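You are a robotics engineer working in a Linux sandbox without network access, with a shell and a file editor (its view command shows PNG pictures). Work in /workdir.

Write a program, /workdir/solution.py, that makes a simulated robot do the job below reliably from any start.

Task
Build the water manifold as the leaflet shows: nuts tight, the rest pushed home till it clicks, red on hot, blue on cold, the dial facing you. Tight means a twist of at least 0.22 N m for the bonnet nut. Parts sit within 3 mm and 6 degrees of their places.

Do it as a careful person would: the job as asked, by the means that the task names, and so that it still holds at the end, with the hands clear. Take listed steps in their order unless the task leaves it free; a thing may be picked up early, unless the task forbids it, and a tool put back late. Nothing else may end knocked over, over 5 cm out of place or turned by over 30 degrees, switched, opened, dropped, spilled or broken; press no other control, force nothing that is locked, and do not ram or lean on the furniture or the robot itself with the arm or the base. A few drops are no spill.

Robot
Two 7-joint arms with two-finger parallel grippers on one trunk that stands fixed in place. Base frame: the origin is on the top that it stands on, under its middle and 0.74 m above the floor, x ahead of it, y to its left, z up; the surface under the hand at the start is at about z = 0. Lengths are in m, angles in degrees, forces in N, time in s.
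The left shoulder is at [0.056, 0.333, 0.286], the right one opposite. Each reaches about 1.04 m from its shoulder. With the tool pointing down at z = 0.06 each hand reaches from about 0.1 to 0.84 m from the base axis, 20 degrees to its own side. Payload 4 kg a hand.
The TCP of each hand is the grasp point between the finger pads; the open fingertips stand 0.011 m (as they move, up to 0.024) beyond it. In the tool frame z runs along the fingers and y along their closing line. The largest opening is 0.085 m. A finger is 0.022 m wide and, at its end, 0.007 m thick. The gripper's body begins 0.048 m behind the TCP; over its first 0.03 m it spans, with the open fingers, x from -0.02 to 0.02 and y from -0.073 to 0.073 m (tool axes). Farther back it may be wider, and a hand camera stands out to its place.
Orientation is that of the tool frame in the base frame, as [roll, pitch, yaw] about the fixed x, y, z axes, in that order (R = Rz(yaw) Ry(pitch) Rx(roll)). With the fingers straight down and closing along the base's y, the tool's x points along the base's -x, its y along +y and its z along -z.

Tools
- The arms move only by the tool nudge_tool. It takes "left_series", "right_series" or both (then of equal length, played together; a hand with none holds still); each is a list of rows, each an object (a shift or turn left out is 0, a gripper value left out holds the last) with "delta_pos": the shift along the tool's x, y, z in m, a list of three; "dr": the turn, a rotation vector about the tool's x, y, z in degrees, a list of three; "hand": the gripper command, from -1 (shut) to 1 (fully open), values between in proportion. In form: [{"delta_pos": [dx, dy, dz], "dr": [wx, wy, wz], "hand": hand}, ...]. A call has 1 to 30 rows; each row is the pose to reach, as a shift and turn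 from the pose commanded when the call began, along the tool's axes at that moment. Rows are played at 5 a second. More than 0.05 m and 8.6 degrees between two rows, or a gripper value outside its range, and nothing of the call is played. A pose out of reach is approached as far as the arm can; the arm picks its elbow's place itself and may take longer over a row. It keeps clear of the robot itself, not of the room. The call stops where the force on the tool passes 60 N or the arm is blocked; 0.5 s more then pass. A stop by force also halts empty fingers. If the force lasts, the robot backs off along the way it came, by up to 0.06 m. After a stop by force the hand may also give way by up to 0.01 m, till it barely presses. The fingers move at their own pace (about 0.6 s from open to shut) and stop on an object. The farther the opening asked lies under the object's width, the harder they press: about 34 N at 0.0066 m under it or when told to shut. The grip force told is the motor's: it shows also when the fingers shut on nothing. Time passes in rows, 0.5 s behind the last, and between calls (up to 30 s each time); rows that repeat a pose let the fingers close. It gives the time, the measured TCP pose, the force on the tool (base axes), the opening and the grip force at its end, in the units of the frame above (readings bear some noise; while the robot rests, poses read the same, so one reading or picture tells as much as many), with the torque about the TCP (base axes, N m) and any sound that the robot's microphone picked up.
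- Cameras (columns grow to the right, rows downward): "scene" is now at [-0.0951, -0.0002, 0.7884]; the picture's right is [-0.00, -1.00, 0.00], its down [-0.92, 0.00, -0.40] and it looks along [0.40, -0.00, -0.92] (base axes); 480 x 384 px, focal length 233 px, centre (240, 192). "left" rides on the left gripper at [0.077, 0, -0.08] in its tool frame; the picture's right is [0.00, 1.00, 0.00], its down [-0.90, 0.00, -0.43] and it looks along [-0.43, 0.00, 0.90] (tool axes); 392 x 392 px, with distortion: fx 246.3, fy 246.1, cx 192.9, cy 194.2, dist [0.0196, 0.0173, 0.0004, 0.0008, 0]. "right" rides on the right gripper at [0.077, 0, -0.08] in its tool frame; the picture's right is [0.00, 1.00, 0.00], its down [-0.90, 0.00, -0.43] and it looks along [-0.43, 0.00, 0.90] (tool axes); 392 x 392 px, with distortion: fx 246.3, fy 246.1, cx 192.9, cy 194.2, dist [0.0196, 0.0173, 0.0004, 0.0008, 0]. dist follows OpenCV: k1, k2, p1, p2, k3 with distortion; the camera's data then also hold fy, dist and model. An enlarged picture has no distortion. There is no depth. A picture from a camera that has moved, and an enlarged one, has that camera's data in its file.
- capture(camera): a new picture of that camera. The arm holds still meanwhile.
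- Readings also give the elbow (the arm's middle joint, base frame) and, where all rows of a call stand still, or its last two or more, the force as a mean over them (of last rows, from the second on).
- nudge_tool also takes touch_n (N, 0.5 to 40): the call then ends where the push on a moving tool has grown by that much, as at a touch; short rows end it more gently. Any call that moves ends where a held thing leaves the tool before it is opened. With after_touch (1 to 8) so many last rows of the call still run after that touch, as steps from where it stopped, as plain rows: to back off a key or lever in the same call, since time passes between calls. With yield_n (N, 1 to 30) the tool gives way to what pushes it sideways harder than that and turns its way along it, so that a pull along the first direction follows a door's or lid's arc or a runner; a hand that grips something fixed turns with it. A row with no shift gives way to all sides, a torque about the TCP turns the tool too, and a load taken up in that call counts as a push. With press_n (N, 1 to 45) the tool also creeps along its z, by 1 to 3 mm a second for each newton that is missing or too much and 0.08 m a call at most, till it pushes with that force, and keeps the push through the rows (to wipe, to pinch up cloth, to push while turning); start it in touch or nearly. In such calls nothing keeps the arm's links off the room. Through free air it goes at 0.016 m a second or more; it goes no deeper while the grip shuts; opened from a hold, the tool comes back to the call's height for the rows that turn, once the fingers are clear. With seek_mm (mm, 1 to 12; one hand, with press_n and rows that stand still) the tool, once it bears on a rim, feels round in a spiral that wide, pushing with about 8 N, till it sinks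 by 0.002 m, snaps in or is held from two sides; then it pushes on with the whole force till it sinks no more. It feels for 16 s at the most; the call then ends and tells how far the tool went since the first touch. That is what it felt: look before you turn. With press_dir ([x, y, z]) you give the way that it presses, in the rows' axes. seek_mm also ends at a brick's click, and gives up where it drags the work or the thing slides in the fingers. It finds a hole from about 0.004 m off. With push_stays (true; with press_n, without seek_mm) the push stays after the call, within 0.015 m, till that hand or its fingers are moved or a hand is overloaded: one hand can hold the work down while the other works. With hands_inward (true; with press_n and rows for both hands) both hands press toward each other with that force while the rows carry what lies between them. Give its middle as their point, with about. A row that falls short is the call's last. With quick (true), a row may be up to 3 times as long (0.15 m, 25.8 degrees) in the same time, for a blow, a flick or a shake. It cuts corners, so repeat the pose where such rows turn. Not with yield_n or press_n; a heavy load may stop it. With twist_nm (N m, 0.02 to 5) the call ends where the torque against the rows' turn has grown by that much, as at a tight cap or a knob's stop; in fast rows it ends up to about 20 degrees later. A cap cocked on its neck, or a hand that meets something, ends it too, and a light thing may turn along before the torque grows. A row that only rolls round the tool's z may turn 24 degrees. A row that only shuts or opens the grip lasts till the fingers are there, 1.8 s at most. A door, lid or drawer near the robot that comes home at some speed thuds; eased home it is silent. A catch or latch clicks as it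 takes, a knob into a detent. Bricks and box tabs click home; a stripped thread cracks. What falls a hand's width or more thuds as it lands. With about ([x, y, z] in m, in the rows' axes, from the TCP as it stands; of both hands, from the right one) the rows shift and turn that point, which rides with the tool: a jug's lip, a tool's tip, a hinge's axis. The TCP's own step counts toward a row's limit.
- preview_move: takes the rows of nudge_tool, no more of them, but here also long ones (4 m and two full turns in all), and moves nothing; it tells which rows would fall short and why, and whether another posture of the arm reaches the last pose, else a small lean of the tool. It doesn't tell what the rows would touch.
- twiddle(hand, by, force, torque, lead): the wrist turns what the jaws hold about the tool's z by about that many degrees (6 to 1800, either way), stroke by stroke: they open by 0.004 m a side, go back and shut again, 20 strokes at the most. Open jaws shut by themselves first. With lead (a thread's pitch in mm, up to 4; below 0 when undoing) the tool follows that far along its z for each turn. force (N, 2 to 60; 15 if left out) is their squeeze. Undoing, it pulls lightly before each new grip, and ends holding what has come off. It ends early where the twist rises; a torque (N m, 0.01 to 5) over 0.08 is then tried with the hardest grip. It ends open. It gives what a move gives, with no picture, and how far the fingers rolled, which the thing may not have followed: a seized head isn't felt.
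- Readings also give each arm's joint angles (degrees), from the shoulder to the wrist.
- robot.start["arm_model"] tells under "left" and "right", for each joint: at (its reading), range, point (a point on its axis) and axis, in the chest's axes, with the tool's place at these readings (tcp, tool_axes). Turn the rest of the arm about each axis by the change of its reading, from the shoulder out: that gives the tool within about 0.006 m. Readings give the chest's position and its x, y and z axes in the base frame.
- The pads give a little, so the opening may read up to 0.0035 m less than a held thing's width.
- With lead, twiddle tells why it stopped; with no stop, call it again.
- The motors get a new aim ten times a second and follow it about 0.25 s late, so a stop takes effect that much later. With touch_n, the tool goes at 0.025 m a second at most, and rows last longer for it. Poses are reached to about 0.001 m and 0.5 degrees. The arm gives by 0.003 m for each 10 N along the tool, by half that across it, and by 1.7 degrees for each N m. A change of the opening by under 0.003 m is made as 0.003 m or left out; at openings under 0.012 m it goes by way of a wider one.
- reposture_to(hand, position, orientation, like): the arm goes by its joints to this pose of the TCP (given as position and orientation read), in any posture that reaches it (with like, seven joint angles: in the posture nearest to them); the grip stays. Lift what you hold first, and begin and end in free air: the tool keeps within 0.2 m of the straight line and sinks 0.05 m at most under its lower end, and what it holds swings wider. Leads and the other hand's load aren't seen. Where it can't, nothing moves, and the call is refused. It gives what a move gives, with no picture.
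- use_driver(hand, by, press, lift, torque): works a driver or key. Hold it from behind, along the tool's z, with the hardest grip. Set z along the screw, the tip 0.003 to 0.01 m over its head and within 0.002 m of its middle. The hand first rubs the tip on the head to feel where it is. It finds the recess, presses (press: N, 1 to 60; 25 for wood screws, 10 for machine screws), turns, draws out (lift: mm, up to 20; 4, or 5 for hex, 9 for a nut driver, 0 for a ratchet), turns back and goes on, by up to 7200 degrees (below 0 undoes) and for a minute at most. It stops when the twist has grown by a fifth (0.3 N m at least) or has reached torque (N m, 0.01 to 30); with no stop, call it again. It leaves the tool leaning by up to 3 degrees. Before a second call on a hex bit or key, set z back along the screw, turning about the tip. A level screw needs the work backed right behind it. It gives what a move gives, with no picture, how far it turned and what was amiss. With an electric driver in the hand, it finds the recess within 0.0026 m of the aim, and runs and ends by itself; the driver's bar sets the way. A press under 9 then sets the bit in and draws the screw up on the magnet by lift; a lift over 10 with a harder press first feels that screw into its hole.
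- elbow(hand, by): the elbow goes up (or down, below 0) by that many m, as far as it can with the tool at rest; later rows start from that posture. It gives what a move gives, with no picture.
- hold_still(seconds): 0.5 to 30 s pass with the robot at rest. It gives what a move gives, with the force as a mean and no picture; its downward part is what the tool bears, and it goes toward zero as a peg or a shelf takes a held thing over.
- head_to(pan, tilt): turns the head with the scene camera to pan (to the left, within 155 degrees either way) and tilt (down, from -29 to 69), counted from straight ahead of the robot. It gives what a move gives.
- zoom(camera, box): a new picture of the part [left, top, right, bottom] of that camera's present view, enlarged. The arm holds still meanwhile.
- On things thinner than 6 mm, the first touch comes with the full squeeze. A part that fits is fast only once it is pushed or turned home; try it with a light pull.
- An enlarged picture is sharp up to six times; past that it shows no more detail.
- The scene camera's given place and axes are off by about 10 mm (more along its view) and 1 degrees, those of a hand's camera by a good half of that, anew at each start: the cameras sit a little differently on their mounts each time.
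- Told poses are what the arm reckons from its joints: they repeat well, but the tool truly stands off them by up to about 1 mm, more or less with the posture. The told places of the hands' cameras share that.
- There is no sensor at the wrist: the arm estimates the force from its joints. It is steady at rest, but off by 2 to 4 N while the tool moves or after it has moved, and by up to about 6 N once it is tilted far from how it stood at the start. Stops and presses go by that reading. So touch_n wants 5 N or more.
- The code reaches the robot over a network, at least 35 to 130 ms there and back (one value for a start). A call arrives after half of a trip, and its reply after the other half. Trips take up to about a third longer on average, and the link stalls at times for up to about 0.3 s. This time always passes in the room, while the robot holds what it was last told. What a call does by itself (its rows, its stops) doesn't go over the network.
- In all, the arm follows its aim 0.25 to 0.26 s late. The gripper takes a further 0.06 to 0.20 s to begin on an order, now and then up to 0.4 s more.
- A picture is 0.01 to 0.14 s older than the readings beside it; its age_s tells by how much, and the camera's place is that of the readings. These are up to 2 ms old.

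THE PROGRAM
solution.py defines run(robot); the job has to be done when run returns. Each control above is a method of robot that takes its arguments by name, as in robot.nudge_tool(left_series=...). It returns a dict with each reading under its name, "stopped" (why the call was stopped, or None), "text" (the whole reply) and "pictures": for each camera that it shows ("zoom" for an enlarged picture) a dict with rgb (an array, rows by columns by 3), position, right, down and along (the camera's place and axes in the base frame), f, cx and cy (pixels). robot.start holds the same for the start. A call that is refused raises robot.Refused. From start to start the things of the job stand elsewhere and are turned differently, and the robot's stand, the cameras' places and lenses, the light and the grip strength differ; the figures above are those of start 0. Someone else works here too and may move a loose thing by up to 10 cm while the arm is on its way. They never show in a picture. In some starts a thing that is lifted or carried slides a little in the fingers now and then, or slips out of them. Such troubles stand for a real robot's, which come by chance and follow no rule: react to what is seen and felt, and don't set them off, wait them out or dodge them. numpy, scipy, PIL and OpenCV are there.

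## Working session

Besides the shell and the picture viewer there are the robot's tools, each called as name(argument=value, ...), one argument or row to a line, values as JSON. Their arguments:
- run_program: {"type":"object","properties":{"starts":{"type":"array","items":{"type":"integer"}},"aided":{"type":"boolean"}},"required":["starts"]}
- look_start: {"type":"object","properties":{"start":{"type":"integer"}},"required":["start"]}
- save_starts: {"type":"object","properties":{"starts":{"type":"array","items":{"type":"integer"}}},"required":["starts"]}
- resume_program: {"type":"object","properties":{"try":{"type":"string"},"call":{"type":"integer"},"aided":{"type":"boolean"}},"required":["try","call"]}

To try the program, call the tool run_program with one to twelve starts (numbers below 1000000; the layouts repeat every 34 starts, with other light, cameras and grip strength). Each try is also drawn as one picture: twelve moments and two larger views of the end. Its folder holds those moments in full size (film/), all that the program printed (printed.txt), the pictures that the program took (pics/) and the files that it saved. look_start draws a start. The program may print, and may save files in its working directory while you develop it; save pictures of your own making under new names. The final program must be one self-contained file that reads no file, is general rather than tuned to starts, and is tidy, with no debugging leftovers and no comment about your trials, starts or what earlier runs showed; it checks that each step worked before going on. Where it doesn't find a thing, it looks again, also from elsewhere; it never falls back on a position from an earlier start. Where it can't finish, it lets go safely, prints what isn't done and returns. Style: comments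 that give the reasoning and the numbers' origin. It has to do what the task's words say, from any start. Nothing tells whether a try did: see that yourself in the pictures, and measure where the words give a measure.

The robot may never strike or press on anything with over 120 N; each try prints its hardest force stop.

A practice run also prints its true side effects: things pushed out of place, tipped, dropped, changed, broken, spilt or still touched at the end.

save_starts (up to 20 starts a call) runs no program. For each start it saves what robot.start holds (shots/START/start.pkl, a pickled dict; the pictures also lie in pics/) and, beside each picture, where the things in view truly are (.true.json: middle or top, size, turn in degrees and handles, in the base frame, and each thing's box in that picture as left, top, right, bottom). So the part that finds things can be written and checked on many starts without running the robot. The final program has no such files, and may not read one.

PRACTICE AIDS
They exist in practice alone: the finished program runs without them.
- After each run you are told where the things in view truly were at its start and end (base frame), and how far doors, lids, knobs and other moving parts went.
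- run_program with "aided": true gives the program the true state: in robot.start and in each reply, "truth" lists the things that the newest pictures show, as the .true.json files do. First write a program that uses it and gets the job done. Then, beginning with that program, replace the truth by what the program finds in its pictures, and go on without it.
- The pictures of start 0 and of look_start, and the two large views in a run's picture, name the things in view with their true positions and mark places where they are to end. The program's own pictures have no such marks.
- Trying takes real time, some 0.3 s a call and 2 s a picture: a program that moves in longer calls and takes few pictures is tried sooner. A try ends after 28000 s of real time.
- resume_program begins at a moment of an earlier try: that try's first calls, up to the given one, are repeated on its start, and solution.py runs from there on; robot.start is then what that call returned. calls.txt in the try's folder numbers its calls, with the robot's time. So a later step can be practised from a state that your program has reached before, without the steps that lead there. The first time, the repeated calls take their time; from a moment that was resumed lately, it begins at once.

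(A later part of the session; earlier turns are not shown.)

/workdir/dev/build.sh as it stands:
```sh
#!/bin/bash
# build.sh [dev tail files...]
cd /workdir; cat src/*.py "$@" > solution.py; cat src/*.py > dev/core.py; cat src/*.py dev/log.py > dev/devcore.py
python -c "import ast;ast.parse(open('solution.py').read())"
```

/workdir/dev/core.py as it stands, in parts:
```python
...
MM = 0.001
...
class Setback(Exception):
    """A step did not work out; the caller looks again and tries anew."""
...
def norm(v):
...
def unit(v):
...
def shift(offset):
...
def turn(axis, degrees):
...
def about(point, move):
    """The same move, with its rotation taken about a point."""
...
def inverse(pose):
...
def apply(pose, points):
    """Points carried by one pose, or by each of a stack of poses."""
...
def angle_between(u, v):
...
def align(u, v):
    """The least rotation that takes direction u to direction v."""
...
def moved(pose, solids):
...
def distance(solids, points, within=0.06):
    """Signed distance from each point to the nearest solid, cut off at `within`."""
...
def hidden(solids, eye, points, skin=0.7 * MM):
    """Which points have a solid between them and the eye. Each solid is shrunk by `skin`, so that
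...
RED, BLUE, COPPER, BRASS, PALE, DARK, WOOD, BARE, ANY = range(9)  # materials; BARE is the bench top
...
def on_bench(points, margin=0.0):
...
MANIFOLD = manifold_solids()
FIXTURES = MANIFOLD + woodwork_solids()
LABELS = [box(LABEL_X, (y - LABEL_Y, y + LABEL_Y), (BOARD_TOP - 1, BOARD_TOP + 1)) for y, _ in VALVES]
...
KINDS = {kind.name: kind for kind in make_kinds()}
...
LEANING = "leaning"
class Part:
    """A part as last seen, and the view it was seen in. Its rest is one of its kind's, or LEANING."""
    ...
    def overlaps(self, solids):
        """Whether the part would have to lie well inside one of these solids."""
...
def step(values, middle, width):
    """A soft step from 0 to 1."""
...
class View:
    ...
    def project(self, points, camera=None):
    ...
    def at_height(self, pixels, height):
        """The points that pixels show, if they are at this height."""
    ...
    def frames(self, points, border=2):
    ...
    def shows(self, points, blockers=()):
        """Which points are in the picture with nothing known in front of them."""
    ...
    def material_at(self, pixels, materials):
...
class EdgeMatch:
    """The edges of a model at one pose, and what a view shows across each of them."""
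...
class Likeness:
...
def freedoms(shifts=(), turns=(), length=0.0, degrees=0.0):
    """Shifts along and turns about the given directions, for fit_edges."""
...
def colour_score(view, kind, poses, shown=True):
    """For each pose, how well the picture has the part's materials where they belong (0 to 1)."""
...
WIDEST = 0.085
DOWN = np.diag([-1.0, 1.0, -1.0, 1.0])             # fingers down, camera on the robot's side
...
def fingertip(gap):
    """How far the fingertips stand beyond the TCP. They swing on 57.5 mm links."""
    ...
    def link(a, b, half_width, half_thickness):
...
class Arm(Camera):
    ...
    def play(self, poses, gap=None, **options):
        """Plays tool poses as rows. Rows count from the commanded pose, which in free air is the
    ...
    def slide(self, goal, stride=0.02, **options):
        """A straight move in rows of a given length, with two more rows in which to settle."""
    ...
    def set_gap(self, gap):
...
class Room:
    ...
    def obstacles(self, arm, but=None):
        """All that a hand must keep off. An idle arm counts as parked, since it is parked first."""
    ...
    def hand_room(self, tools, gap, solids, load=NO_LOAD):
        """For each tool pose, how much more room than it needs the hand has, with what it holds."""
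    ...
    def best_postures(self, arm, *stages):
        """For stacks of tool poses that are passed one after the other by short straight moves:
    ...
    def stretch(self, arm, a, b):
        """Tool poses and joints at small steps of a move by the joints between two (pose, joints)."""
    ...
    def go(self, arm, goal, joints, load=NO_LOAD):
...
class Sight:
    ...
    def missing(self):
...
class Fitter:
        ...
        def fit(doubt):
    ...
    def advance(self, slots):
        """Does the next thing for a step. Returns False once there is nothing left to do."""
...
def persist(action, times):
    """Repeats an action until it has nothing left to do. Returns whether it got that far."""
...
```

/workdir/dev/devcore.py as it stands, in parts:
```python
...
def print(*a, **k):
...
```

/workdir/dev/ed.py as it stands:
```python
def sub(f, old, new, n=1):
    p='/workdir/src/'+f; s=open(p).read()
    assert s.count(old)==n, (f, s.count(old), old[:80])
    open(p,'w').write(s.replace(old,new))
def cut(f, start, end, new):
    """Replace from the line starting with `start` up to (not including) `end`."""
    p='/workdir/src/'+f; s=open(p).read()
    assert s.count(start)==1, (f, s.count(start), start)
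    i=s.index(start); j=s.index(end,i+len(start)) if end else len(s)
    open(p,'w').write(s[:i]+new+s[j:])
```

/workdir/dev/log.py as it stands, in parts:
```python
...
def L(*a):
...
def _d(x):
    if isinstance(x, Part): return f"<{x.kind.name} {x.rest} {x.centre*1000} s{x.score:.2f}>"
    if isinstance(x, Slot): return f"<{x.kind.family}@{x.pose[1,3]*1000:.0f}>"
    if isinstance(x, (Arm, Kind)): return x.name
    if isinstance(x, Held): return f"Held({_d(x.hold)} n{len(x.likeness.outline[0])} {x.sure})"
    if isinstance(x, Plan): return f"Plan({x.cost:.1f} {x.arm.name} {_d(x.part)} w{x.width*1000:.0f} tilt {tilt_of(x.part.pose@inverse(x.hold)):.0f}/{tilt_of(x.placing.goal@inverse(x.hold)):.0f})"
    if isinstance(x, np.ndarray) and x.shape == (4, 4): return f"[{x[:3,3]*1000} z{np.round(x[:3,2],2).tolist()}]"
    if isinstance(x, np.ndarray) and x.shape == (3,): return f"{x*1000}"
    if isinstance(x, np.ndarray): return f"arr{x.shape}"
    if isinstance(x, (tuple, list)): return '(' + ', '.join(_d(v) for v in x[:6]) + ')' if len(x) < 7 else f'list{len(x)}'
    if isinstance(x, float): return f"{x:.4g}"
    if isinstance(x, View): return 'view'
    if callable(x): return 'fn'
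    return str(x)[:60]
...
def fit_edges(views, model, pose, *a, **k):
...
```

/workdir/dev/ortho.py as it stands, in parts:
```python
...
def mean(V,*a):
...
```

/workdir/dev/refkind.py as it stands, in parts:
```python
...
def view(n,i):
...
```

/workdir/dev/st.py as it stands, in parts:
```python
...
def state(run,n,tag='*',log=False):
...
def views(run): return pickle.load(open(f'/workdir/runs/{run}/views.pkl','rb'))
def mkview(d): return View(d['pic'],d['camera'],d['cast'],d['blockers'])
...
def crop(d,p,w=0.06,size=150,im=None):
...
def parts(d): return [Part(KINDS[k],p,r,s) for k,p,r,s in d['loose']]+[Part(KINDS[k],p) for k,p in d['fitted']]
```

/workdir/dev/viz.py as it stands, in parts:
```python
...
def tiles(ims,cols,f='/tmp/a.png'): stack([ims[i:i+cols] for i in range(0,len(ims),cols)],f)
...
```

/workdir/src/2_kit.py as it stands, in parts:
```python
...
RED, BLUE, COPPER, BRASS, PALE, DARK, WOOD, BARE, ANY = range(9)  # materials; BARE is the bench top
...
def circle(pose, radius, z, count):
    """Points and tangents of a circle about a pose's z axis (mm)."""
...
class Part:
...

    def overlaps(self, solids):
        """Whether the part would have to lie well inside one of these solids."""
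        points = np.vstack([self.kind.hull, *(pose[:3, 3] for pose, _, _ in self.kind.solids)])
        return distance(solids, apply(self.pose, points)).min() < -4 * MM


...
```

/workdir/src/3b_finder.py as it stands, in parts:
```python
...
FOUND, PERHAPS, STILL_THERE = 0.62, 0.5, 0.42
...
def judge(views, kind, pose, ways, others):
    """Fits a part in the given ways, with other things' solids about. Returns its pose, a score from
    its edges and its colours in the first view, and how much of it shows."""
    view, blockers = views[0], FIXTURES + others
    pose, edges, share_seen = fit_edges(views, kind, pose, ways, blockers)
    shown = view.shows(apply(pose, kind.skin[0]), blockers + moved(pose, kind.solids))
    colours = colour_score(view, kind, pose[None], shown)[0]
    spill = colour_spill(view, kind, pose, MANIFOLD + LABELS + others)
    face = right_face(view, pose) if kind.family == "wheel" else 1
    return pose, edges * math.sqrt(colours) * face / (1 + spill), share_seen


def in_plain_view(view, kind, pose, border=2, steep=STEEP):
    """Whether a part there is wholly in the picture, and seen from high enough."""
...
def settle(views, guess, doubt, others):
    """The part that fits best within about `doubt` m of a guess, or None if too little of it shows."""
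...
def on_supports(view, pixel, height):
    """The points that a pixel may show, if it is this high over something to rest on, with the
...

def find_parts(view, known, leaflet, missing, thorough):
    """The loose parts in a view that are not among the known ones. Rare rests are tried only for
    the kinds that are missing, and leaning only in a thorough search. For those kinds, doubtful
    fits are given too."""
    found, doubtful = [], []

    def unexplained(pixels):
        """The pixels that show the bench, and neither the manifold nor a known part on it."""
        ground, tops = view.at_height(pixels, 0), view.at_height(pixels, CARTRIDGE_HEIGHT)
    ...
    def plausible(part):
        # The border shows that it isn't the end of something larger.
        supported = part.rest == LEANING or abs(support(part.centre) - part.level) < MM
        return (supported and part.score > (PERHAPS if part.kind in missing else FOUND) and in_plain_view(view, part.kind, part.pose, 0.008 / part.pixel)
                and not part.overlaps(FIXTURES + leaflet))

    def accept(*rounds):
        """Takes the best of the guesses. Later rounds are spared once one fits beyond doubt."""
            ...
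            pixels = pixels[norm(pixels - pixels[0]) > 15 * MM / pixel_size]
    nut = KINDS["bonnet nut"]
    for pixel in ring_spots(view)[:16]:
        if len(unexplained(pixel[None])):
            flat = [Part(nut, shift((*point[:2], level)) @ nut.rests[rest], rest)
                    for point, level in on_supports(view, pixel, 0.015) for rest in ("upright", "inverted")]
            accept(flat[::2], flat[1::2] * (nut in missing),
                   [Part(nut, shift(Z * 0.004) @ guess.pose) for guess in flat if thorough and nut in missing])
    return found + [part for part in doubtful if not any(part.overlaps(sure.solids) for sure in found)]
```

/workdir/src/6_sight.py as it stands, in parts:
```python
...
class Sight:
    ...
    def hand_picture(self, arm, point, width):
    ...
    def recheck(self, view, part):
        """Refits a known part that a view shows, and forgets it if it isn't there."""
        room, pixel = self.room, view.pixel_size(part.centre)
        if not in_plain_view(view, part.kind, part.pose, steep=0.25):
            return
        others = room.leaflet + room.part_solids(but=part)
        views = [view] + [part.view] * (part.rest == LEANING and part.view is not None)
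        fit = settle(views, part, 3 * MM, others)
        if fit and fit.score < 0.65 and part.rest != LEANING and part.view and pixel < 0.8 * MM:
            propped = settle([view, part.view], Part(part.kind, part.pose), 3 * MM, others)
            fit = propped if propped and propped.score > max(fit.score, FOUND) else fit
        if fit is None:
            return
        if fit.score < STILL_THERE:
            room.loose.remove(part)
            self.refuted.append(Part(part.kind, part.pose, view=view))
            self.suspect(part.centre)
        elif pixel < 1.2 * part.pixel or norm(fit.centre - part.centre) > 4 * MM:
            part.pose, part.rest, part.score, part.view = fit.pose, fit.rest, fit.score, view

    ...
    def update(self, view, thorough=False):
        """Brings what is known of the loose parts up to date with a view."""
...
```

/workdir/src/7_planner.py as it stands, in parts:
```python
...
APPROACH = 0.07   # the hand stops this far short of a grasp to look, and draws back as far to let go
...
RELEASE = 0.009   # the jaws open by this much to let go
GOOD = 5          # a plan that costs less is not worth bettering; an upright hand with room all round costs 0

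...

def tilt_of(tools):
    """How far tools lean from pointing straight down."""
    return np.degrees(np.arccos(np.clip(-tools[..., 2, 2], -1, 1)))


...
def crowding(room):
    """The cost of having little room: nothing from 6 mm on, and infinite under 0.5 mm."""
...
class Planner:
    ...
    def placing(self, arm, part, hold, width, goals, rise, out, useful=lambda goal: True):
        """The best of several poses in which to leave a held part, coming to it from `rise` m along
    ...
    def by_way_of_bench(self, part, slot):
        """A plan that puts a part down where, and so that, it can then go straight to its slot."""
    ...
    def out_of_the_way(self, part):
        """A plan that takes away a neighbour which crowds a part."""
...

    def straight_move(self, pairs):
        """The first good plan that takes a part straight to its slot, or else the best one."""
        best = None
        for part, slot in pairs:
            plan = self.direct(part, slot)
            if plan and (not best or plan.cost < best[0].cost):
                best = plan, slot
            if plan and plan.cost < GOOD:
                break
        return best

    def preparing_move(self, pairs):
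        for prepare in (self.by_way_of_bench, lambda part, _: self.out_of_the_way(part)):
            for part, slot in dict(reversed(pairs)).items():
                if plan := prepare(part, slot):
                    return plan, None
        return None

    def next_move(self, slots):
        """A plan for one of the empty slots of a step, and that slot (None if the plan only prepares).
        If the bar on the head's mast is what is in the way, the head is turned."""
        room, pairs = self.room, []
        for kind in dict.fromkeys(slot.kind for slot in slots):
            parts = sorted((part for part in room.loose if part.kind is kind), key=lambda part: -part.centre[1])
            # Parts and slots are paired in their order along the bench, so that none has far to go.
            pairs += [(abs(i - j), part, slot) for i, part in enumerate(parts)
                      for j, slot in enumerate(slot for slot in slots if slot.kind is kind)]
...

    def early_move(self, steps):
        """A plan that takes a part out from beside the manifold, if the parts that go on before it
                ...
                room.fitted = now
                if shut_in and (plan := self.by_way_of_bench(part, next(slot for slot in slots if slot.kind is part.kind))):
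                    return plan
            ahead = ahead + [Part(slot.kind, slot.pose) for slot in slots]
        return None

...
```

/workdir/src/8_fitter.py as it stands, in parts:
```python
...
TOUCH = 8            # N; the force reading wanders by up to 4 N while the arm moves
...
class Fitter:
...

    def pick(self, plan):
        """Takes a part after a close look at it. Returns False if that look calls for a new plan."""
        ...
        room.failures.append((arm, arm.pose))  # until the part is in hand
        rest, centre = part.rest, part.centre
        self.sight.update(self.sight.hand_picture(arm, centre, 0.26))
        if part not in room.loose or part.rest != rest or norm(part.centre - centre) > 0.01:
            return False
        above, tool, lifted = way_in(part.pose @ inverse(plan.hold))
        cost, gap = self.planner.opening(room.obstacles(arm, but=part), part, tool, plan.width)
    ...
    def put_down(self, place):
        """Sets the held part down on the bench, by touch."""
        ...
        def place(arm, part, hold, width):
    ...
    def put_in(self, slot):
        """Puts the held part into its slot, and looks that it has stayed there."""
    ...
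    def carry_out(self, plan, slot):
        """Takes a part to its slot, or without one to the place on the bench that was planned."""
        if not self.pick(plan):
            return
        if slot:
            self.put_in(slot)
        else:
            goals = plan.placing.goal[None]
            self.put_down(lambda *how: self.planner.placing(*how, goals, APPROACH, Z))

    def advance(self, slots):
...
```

View /tmp/a.png

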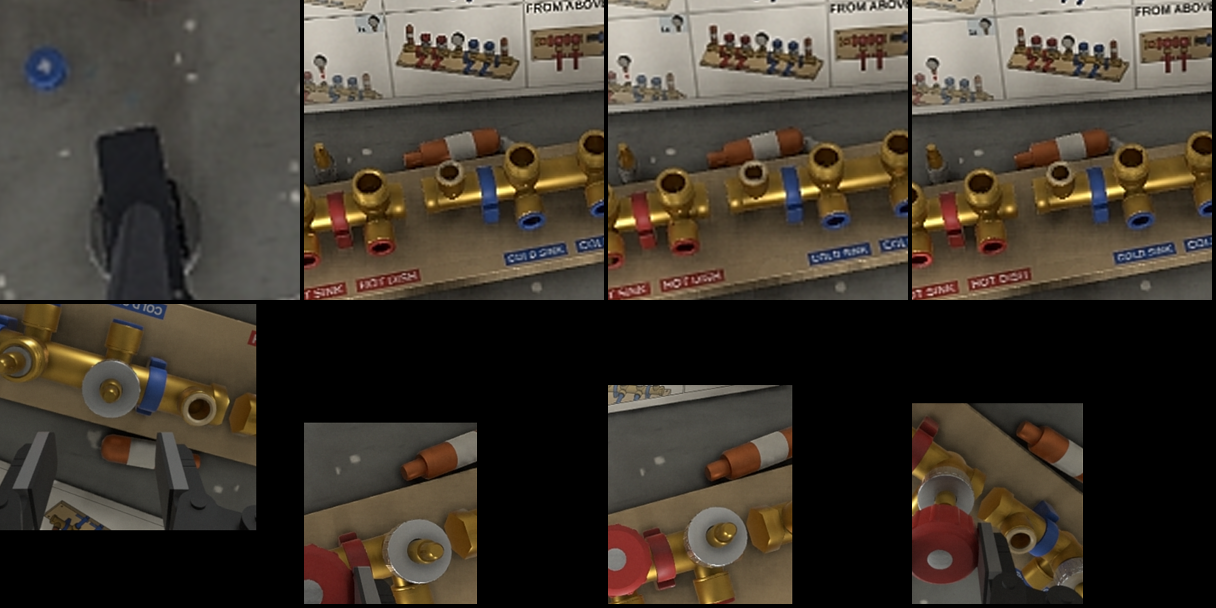

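```bash
cd /workdir && dev/py <<'E'
VV=views('027_start6'); V=VV['views']
p=apply(inverse(VV['bench'][0]),np.array([0.095,0.275,0.019])); print(p)
S=[d for d in V if d['n']>155 and mkview(d).frames(p[None],10)[0] and (mkview(d).project(p)>0).all() and (p-mkview(d).eye)@d['camera'][:3,2]>0]
print([(d['n'],d['cam'],bool(mkview(d).shows(p[None])[0]),round(unit(mkview(d).eye-p)[2],2)) for d in S])
tiles([crop(d,p,0.06,200) for d in S[:12]],6)
E
```

```text
[-0.2798  0.2296  0.0196]
[(157, 'scene', True, np.float64(0.92)), (159, 'scene', True, np.float64(0.92)), (165, 'right', True, np.float64(0.69)), (176, 'left', False, np.float64(0.37)), (181, 'left', False, np.float64(0.49)), (235, 'left', False, np.float64(0.28)), (276, 'scene', True, np.float64(0.92)), (279, 'scene', True, np.float64(0.92)), (287, 'right', True, np.float64(0.49)), (318, 'left', False, np.float64(0.44)), (325, 'scene', True, np.float64(0.92)), (327, 'scene', True, np.float64(0.92)), (334, 'left', False, np.float64(0.48)), (343, 'right', True, np.float64(0.33)), (364, 'left', False, np.float64(0.31)), (384, 'left', False, np.float64(0.36)), (403, 'scene', True, np.float64(0.92)), (406, 'scene', True, np.float64(0.92))]
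```

View /tmp/a.png

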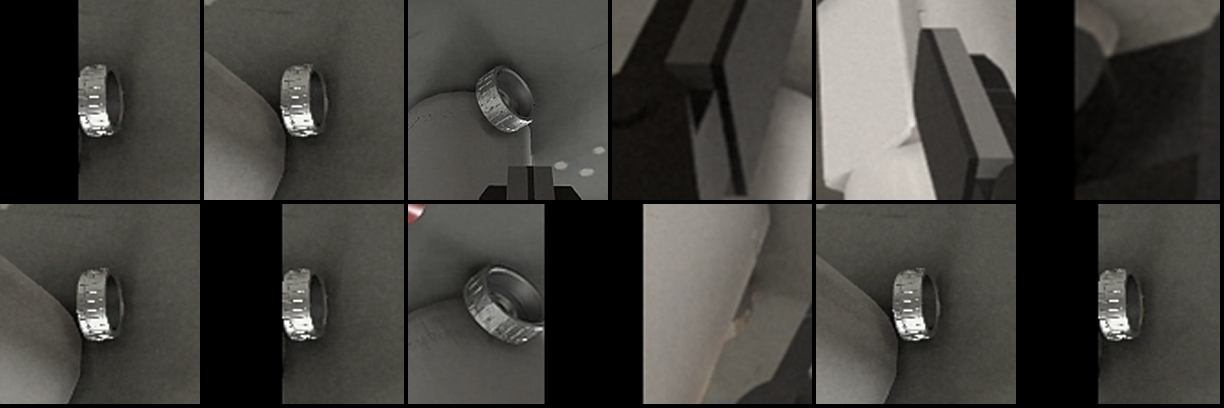

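```bash
cd /workdir && python - <<'E'
import sys; sys.path.insert(0,'dev')
from ed import *
f='3b_finder.py'
sub(f,'''def find_parts(view, known''','''def knurl_spots(view, solids):
    """Pixels that may show a nut which is not flat on the bench: the middles of grey patches, about
    a nut's size, that are full of edges and are no part of the given solids."""
    pixel_size = view.pixel_size(view.at_height(view.size / 2, 0))
    stride = max(1, int(2.5 * MM / pixel_size))
    slope = np.hypot(*np.gradient(view.colours[..., 0]))
    busy = step(slope, 0.06, 0.08) * (1 - view.materials[..., :PALE].max(-1))  # grain gives about 0.02
    busy = cv2.blur(busy, (stride, stride))[::stride, ::stride]
    pixels = np.argwhere(busy > 0.1)
    ground = view.at_height(pixels[:, ::-1] * stride, 0)
    busy[tuple(pixels[hidden(solids, view.eye, ground, skin=-2.5 * MM) | ~on_bench(ground)].T)] = 0
    busy = cv2.GaussianBlur(busy, (0, 0), 9 * MM / pixel_size / stride)
    peaks = (busy > 0.15) & (busy == cv2.dilate(busy, np.ones((11, 11))))
    return np.argwhere(peaks)[np.argsort(-busy[peaks]), ::-1] * float(stride)


def tipped_nuts(view, pixel, leans):
    """Nuts at a pixel whose axes lean by the given angles, in all directions. Only the few whose
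    edges are likeliest are given."""
    nut, guesses = KINDS["bonnet nut"], []
    for lean in leans:
        tipped = turn(Y, lean) @ shift(-nut.centre)
        for point, _ in on_supports(view, pixel, -apply(tipped, nut.hull)[:, 2].min()):
            guesses += [shift(point) @ turn(Z, yaw) @ tipped for yaw in range(0, 360, 20)]
    fits = [fit_edges([view], nut, pose, freedoms((X, Y), [Z], 5 * MM, 6), FIXTURES, passes=(1,)) for pose in guesses]
    for pose, _, _ in sorted(fits, key=lambda fit: -fit[1])[:4]:
        yield Part(nut, pose, "lying" if abs(pose[2, 2]) < 0.01 else LEANING)


def find_parts(view, known''')
sub(f,'''    return found + [part for part in doubtful''','''    if nut in missing and not any(part.kind is nut for part in found):
        solids = MANIFOLD + LABELS + leaflet + view.blockers + [solid for part in known + found for solid in part.solids]
        for pixel in unexplained(knurl_spots(view, solids))[:3]:
            accept(tipped_nuts(view, pixel, [90]), tipped_nuts(view, pixel, [30, 60, 120, 150] * thorough))
    return found + [part for part in doubtful''')
sub(f,'''        return (supported and part.score > (PERHAPS if part.kind in missing else FOUND) and in_plain_view(view, part.kind, part.pose, 0.008 / part.pixel)
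                and not part.overlaps(FIXTURES + leaflet))''','''        return (supported and part.score > (PERHAPS if part.kind in missing else FOUND)
                and in_plain_view(view, part.kind, part.pose, 0.008 / part.pixel) and not part.overlaps(FIXTURES + leaflet))''')
E
dev/build.sh dev/log.py; dev/py <<'E'
import time
VV=views('027_start6'); V=VV['views']; nut=KINDS['bonnet nut']
p=apply(inverse(VV['bench'][0]),np.array([0.095,0.275,0.019]))
for d in [d for d in V if d['n'] in (157,158,159,160,161,162,165,167,170,176,181,279,287,327)]:
    v=mkview(d); known=parts(d); t=time.time()
    solids = MANIFOLD + LABELS + d['leaflet'] + v.blockers + [s for q in known for s in q.solids]
    S=knurl_spots(v,solids); t1=time.time()-t
    r=find_parts(v,known,d['leaflet'],[nut],d['cam']!='scene')
    print(d['n'],d['cam'],[(v.at_height(s,0.019)[:2]*1000).round().tolist() for s in S[:4]],[D_(x)+D_(x.pose) for x in r],round(t1,2),round(time.time()-t,1))
E
```

```text
157 scene [[-281.0, 227.0], [-107.0, 181.0], [-90.0, -66.0], [-175.0, 182.0]] [] 0.22 3.4
158 scene [[-129.0, 183.0], [-88.0, -66.0], [-82.0, 0.0], [-86.0, 183.0]] [] 0.32 5.6
159 scene [[-280.0, 226.0], [-113.0, 183.0], [-12.0, 388.0], [-13.0, 318.0]] ['<bonnet nut inverted [-280.925   235.7964    7.5   ] s0.50>[[-280.7954  235.7964   15.    ] z[0.0, -0.0, -1.0]]', '<bonnet nut upright [-278.421   240.7242    7.5   ] s0.53>[[-278.2914  240.7242    0.    ] z[0.0, 0.0, 1.0]]', '<bonnet nut lying [-280.0113  230.013    18.8704] s0.59>[[-278.2757  222.7166   18.7409] z[-0.23, 0.97, 0.0]]'] 0.14 3.3
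160 scene [[-11.0, -390.0], [-11.0, -320.0], [13.0, -263.0], [-86.0, -182.0]] [] 0.12 2.9
161 scene [[-11.0, 389.0], [-11.0, 318.0], [-109.0, 225.0], [89.0, 289.0]] [] 0.15 3.1
162 scene [[-12.0, -321.0], [-11.0, -390.0], [-98.0, -223.0], [60.0, -319.0]] [] 0.17 5.0
165 right [[-259.0, 222.0], [-109.0, 226.0], [-159.0, 183.0], [-159.0, 225.0]] ['<bonnet nut lying [-278.6239  230.0583   18.8704] s0.52>[[-276.2582  222.9411   18.7409] z[-0.32, 0.95, 0.0]]'] 0.1 10.0
167 right [[-419.0, 194.0], [-377.0, 177.0], [-394.0, 165.0], [-365.0, 197.0]] [] 0.12 6.6
170 right [[-64.0, -398.0], [-61.0, -426.0]] [] 0.07 2.5
176 left [[-167.0, 153.0], [-134.0, 6.0], [-351.0, -122.0], [-264.0, -158.0]] [] 0.11 5.7
181 left [[-188.0, 325.0], [-459.0, 252.0], [-460.0, 340.0], [-186.0, 280.0]] [] 0.09 6.4
279 scene [[-281.0, 227.0], [-110.0, 180.0], [-90.0, -66.0], [-174.0, 227.0]] [] 0.16 2.5
287 right [[-91.0, 179.0], [64.0, 321.0], [-10.0, 316.0], [-248.0, 215.0]] [] 0.13 8.4
327 scene [[-283.0, 227.0], [-110.0, 180.0], [-90.0, -68.0], [-94.0, -222.0]] [] 0.16 2.7
```

```bash
cd /workdir && dev/py <<'E'
VV=views('027_start6'); V=VV['views']; nut=KINDS['bonnet nut']
pose=shift([-0.2782757,0.2227166,0.0187409])@align(Z,np.array([-0.23,0.97,0]))
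ims=[]
for d in [d for d in V if d['n'] in (159,165,279,287)]:
  v=mkview(d)
  for P in (pose,pose@about(nut.centre,turn(X,180))):
    q,e,s=fit_edges([v],nut,P,freedoms((X,Y),[Z],3*MM,4.5),FIXTURES)
    shown=v.shows(apply(q,nut.skin[0]),moved(q,nut.solids))
    print(d['n'],D_(q),round(e,2),round(s,2),colour_score(v,nut,q[None],shown)[0].round(2))
    im=crop(d,apply(q,nut.centre),0.03,240); c=v.project(apply(q,nut.centre)); h=0.03/v.pixel_size(apply(q,nut.centre))
    for u in EdgeMatch(v,nut,q,FIXTURES).pixels: cv2.circle(im,tuple(((u-c)*120/h+120).astype(int)),1,(255,0,0),-1)
    ims.append(im)
tiles(ims,4)
E
sed -n 158,170p src/2_kit.py
```

```text
159 [[-278.3519  222.6979   18.7409] z[-0.23, 0.97, 0.0]] 0.9 1.0 0.46
159 [[-281.0875  236.2971   18.7409] z[0.2, -0.98, 0.0]] 0.75 1.0 0.49
165 [[-277.8909  223.3018   18.7409] z[-0.17, 0.99, 0.0]] 0.85 1.0 0.48
165 [[-280.1402  237.5657   18.7409] z[0.17, -0.98, 0.0]] 0.75 1.0 0.48
279 [[-278.1819  222.4304   18.7409] z[-0.21, 0.98, 0.0]] 0.86 0.88 0.51
279 [[-280.9764  236.2049   18.7409] z[0.2, -0.98, 0.0]] 0.69 0.86 0.45
287 [[-277.4122  223.0034   18.7409] z[-0.23, 0.97, 0.0]] 0.88 0.86 0.42
287 [[-280.3032  237.8128   18.7409] z[0.17, -0.99, 0.0]] 0.77 0.89 0.42
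        # The ways it can rest on a level surface, with its centre over the origin.
        self.rests = {}
        for rest, (rotation, height) in rests.items():
            self.rests[rest] = shift(Z * height * MM) @ rotation @ shift(-self.centre)

    def edges(self, eye):
        """The edges that an eye at this place (in the part's frame) sees: rings and outlines."""
        curves = []
        for pose, cylinders, _, _ in self.bodies:
            x, y, _ = apply(inverse(pose), eye) / MM
            for z0, z1, radius, material in cylinders:
                if math.hypot(x, y) < 1.5 * radius:
                    continue
```

View /tmp/a.png

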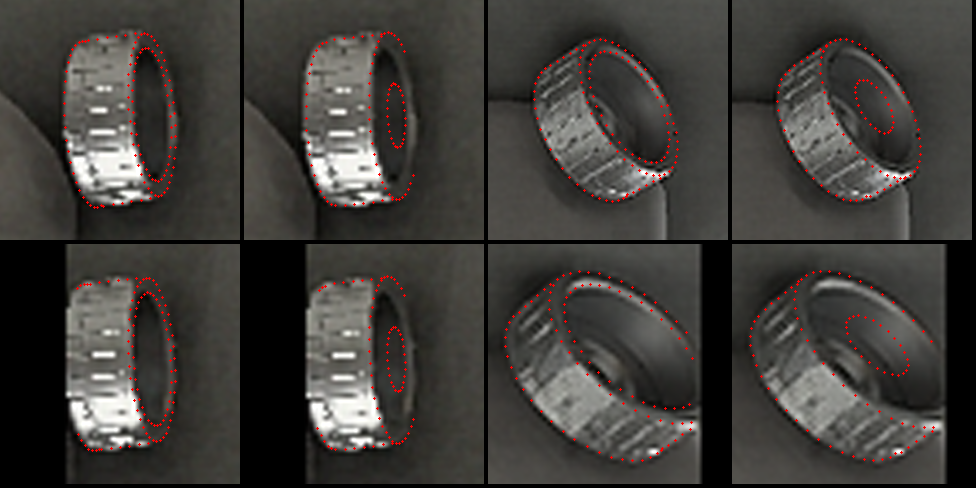

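```bash
cd /workdir && python - <<'E'
import sys; sys.path.insert(0,'dev')
from ed import *
f='3b_finder.py'
sub(f,'''    colours = colour_score(view, kind, pose[None], shown)[0]
''','''    colours = colour_score(view, kind, pose[None], shown)[0]
    if kind.family == "nut" and abs(pose[2, 2]) < 0.8:  # tipped up, its chrome mirrors the bench and may be any grey
        colours = 0.8 * view.material_at(view.project(apply(pose, kind.hull)), BARE).mean()
''')
sub('2_kit.py','''    def overlaps(self, solids):''','''    def turned_over(self):
        rest = {"upright": "inverted", "inverted": "upright"}.get(self.rest, self.rest)
        return Part(self.kind, self.pose @ about(self.kind.centre, turn(X, 180)), rest)

    def overlaps(self, solids):''')
f='6_sight.py'
sub(f,'''        if fit is None:
            return
''','''        if fit is None:
            return
        if part.kind.family in ("nut", "wheel") and pixel < 0.8 * MM:  # only a close view tells their two faces well apart
            over = settle(views, fit.turned_over(), MM, others)
            fit = over if over and over.score > fit.score + 0.04 else fit
''')
f='7_planner.py'
sub(f,'''GOOD = 5 ''','''DRAG = 0.03       # a lying part rolls half as far as the fingertip on it goes, and must stay under its 22 mm
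GOOD = 5 ''')
sub(f,'''

def tilt_of''','''Drag = collections.namedtuple("Drag", "cost arm part tool joints way")


def tilt_of''')
sub(f,'''    def straight_move(self, pairs):''','''    def into_the_open(self, part):
        """A plan to drag a part with the shut fingertips on its top, for when it lies too near to
        something for the fingers to get round it."""
        room, points, plans = self.room, apply(part.pose, part.kind.hull), []
        top = points[points[:, 2] > points[:, 2].max() - MM].mean(0)
        for arm, heading in itertools.product(room.arms, range(0, 360, 30)):
            solids, way = room.obstacles(arm, but=part), apply(turn(Z, heading), X * DRAG)
            shifts = np.linspace(0, 1, 4)[:, None] * way
            gaps = distance(solids, points + shifts[:, None], 0.03)
            openness = 2 * gaps.mean(1) + distance(solids, top + shifts + Z * 0.06, 0.12)
            if gaps.min() < min(gaps[0].min(), 0) - MM or openness[-1] <= openness[0] or not on_bench(top + way, 0.06):
                continue
            # The hand may lean to the side, and less readily along the way, where a part rolls out from under it.
            leans = np.array(list(itertools.product(range(-45, 46, 15), (-40, -20, 0, 20, 40), range(0, 360, 90))))
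            tools = np.array([shift(top - way / 4) @ turn(Z, heading) @ turn(X, aside) @ turn(Y, along) @ turn(Z, yaw) @ DOWN
                              for aside, along, yaw in leans])
            tips = np.column_stack([np.sign(-tools[:, 2, :2].round(3)) * (0.011, 0.007), np.full(len(tools), fingertip(0))])
            tools[:, :3, 3] -= (tools[:, :3, :3] @ tips[..., None])[..., 0]
            stages = [shift(offset) @ tools for offset in (Z * APPROACH, 0 * Z, way, way + Z * APPROACH)]
            joints, cost = room.best_postures(arm, *stages)
            cost += ((leans[:, :2] / (45, 20)) ** 2).sum(1) + (leans[:, 2] % 180 > 0) - 150 * (openness[-1] - openness[0])
            if len(usable := np.flatnonzero(np.isfinite(cost))):
                cost[usable] += crowding(np.min([room.hand_room(stage[usable], 0, solids) for stage in stages], 0) - 2 * MM)
                plans.append(Drag(cost.min(), arm, part, tools[cost.argmin()], joints[cost.argmin()], way))
        best = min(plans, key=lambda plan: plan.cost, default=None)
        return best._replace(cost=GOOD) if best and np.isfinite(best.cost) else None

    def straight_move(self, pairs):''')
cut(f,'    def preparing_move(self, pairs):','    def next_move','''    def preparing_move(self, pairs):
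        for prepare in (self.by_way_of_bench, lambda part, _: self.out_of_the_way(part) or self.into_the_open(part)):
            for part, slot in dict(reversed(pairs)).items():
                if plan := prepare(part, slot):
                    return plan, None
        return None

''')
sub(f,'''                if shut_in and (plan := self.by_way_of_bench(part, next(slot for slot in slots if slot.kind is part.kind))):
                    return plan
''','''                if shut_in and (move := self.preparing_move([(part, next(slot for slot in slots if slot.kind is part.kind))])):
                    return move[0]
''')
f='8_fitter.py'
cut(f,'''        rest, centre = part.rest, part.centre
''','''        above, tool, lifted''','''        if not self.still_there(arm, part):
            return False
''')
sub(f,'''    def pick(self, plan):''','''    def still_there(self, arm, part):
        """Looks closely at a part, which refines its place. Returns whether the plan for it still holds."""
        rest, centre, axis = part.rest, part.centre, part.pose[:3, 2]
        self.sight.update(self.sight.hand_picture(arm, centre, 0.26))
        return (part in self.room.loose and part.rest == rest and norm(part.centre - centre) < 0.01
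                and angle_between(axis, part.pose[:3, 2]) < 15)

    def drag(self, plan):
        """Draws a part along the bench. The arm gives, so aiming 3.5 mm too low presses with about 10 N."""
        arm, part, centre = plan.arm, plan.part, plan.part.centre
        self.room.go(arm, shift(Z * APPROACH) @ plan.tool, plan.joints)
        arm.set_gap(WIDEST / 2)  # out of the camera's way
        if self.still_there(arm, part):
            tool = shift(part.centre - centre) @ plan.tool
            arm.set_gap(0)
            if arm.slide(shift(Z * 0.004) @ tool, stride=0.005, touch_n=TOUCH):
                down = [shift(-Z * depth * MM) @ tool for depth in (-2, 0, 2, 3.5)]
                along = [shift(plan.way * share) @ down[-1] for share in (*np.linspace(0, 1, 16), 1, 1)]
                arm.play([*down, *along, *[shift(plan.way + Z * 0.004) @ tool] * 3], touch_n=25)
            arm.slide(shift(Z * APPROACH) @ arm.pose, gap=WIDEST / 2)
            self.sight.update(self.sight.hand_picture(arm, centre + plan.way / 2, 0.26))

    def pick(self, plan):''')
sub(f,'''        if not self.pick(plan):
            return
        if slot:
            self.put_in(slot)
        else:
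            goals = plan.placing.goal[None]
            self.put_down(lambda *how: self.planner.placing(*how, goals, APPROACH, Z))
''','''        if isinstance(plan, Drag):
            self.drag(plan)
        elif self.pick(plan):
            if slot:
                self.put_in(slot)
            else:
                self.put_down(lambda *how: self.planner.placing(*how, plan.placing.goal[None], APPROACH, Z))
''')
sub('../dev/log.py',"    if isinstance(x, Plan):","    if isinstance(x, Drag): return f\"Drag({x.arm.name} {_d(x.part)} way {x.way*1000} tool {_d(x.tool)})\"\n    if isinstance(x, Plan):")
E
dev/build.sh dev/log.py; dev/py <<'E'
import time
for n in (41,394):
    F=state('027_start7',n,'adv'); t=time.time()
    print(D_(F.planner.early_move(F.steps) if n==41 else F.planner.next_move([F.steps[4][1]])),time.time()-t)
VV=views('027_start6'); V=VV['views']; nut=KINDS['bonnet nut']
F=state('027_start6',408,'fail'); F.sight.doubtful=[]
for d in [d for d in V if d['n'] in (159,)]:
    F.sight.update(mkview(d)); print([D_(p) for p in F.room.loose if p.kind is nut])
t=time.time(); print(D_(F.planner.next_move([F.steps[1][3]])),time.time()-t)
# flip margins on ordinary close views
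import glob
M={'nut':[],'wheel':[]}
for r in sorted(glob.glob('runs/02[37]_*')):
    for d in views(r[5:])['views']:
        if d['tag'] not in('pick','look_closer','put_down'): continue
        v=mkview(d); P=parts(d)
        for p in P[:len(d['loose'])]:
            if p.kind.family in M and v.pixel_size(p.centre)<0.8*MM and in_plain_view(v,p.kind,p.pose,steep=0.25):
                o=d['leaflet']+[s for q in P if q is not p for s in q.solids]
                a=settle([v],p,3*MM,o)
                if a and a.score>0.3:
                    b=settle([v],a.turned_over(),MM,o)
                    if b: M[p.kind.family].append((round(b.score-a.score,2),round(a.score,2),r[5:],d['n'],p.rest))
for k in M: print(k,len(M[k]),sorted(M[k])[::-1][:8])
E
```

```text
Drag(left <hammer arrester lying [ 67.2422 -12.9831  13.    ] s0.77> way [25.9808 15.      0.    ] tool [[ 61.2488 -21.3696  49.7243] z[0.0, 0.0, -1.0]]) 5.934536457061768
(Drag(left <hammer arrester lying [ 67.2422 -12.9831  13.    ] s0.77> way [25.9808 15.      0.    ] tool [[ 61.2488 -21.3696  49.7243] z[0.0, 0.0, -1.0]]), None) 3.8124020099639893
['<bonnet nut lying [-280.0594  230.0408   18.8704] s0.74>']
(Drag(right <bonnet nut lying [-280.0594  230.0408   18.8704] s0.74> way [30.  0.  0.] tool [[-280.4071  216.8626   60.8186] z[-0.64, 0.54, -0.54]]), None) 1.03200101852417
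nut 54 [(np.float64(-0.3), np.float64(0.58), '027_start12', 118, 'upright'), (np.float64(-0.32), np.float64(0.83), '027_start6', 137, 'upright'), (np.float64(-0.33), np.float64(0.83), '027_start6', 149, 'upright'), (np.float64(-0.33), np.float64(0.82), '027_start6', 208, 'upright'), (np.float64(-0.33), np.float64(0.78), '023_start10', 242, 'upright'), (np.float64(-0.34), np.float64(0.92), '027_start7', 185, 'upright'), (np.float64(-0.34), np.float64(0.89), '027_start12', 164, 'upright'), (np.float64(-0.34), np.float64(0.85), '027_start12', 185, 'upright')]
wheel 54 [(np.float64(-0.32), np.float64(0.78), '023_start10', 392, 'leaning'), (np.float64(-0.38), np.float64(0.86), '027_start11', 160, 'upright'), (np.float64(-0.38), np.float64(0.86), '023_start2', 224, 'upright'), (np.float64(-0.38), np.float64(0.86), '023_start1', 234, 'upright'), (np.float64(-0.38), np.float64(0.85), '027_start9', 354, 'upright'), (np.float64(-0.38), np.float64(0.85), '027_start7', 267, 'upright'), (np.float64(-0.38), np.float64(0.85), '027_start12', 274, 'upright'), (np.float64(-0.38), np.float64(0.81), '027_start8', 245, 'upright')]
```

```bash
cd /workdir && cat > dev/stress.py <<'E'

# ---- dev stress: drop carried parts on purpose ----
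_follow = Room.follow
_rng = None
P_DROP = 0.35
def _drop_follow(self, arm, route):
    global _rng
    F = _S['F']
    if _rng is None: _rng = np.random.default_rng(int(abs(self.link.robot.start['pictures']['scene']['rgb'].astype(int).sum())))
    if not F.held or F.held.arm is not arm or _rng.random() > P_DROP: return _follow(self, arm, route)
    parts = [self.stretch(arm, a, b) for a, b in zip(route, route[1:])]
    T = np.concatenate([p[0] for p in parts]); J = np.concatenate([p[1] for p in parts]); seg = np.concatenate([[i] * len(p[0]) for i, p in enumerate(parts)])
    k = int(np.clip(_rng.uniform(-0.15, 1.1), 0, 1) * (len(T) - 1))
    if k > 1:
        r = _follow(self, arm, route[:seg[k] + 1] + [(T[k], J[k]) if k < len(T) - 1 else route[-1]])
        if r: return r
    v = T[min(k + 2, len(T) - 1), :3, 3] - T[k, :3, 3]
    v = unit(v * (1, 1, 0)) * 0.012 * (0 < k < len(T) - 8)
    L('DROP', F.held.part.kind.name, _d(apply(arm.pose @ F.held.hold, F.held.part.kind.centre)))
    arm.play([shift(v * s) @ arm.pose for s in (0, 1, 2, 3, 3)], F.held.width + 0.008)
    arm.set_gap(0)
    raise Setback('stress drop')
Room.follow = _drop_follow
def _assemble(self):
    for slots in self.steps:
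        if not persist(lambda: self.advance(slots), 6 * len(slots) + 8):
            L('LOST', [str(s) for s in slots if not s.done], [k.name for k in self.sight.missing()])
            for k in self.sight.missing():
                if k in [s.kind for s in slots]: k.count -= 1
            if slots[0].kind.family in ('cartridge', 'nut'):
                for i, s in enumerate(list(slots)):
                    if not s.done:
                        for later in self.steps[self.steps.index(slots) + 1:3]: later[:] = [t for t in later if t.pose[1, 3] != s.pose[1, 3]]
Fitter.assemble = _assemble
LIMIT = 5000
E
sed -i 's/if _S\[.p.\] < 7 or a\[0\].startswith((.Not., .The.)): _print(\*a)/if a[0].startswith(("Not", "The")): _print(a[0][:160])/' dev/log.py; grep -n "_S\['p'\]" -A1 dev/log.py; dev/build.sh dev/log.py dev/stress.py
```

```text
13:    L('PRINT', *a); _S['p'] = _S.get('p', 0) + 1
14-    if a[0].startswith(("Not", "The")): _print(a[0][:160])
```

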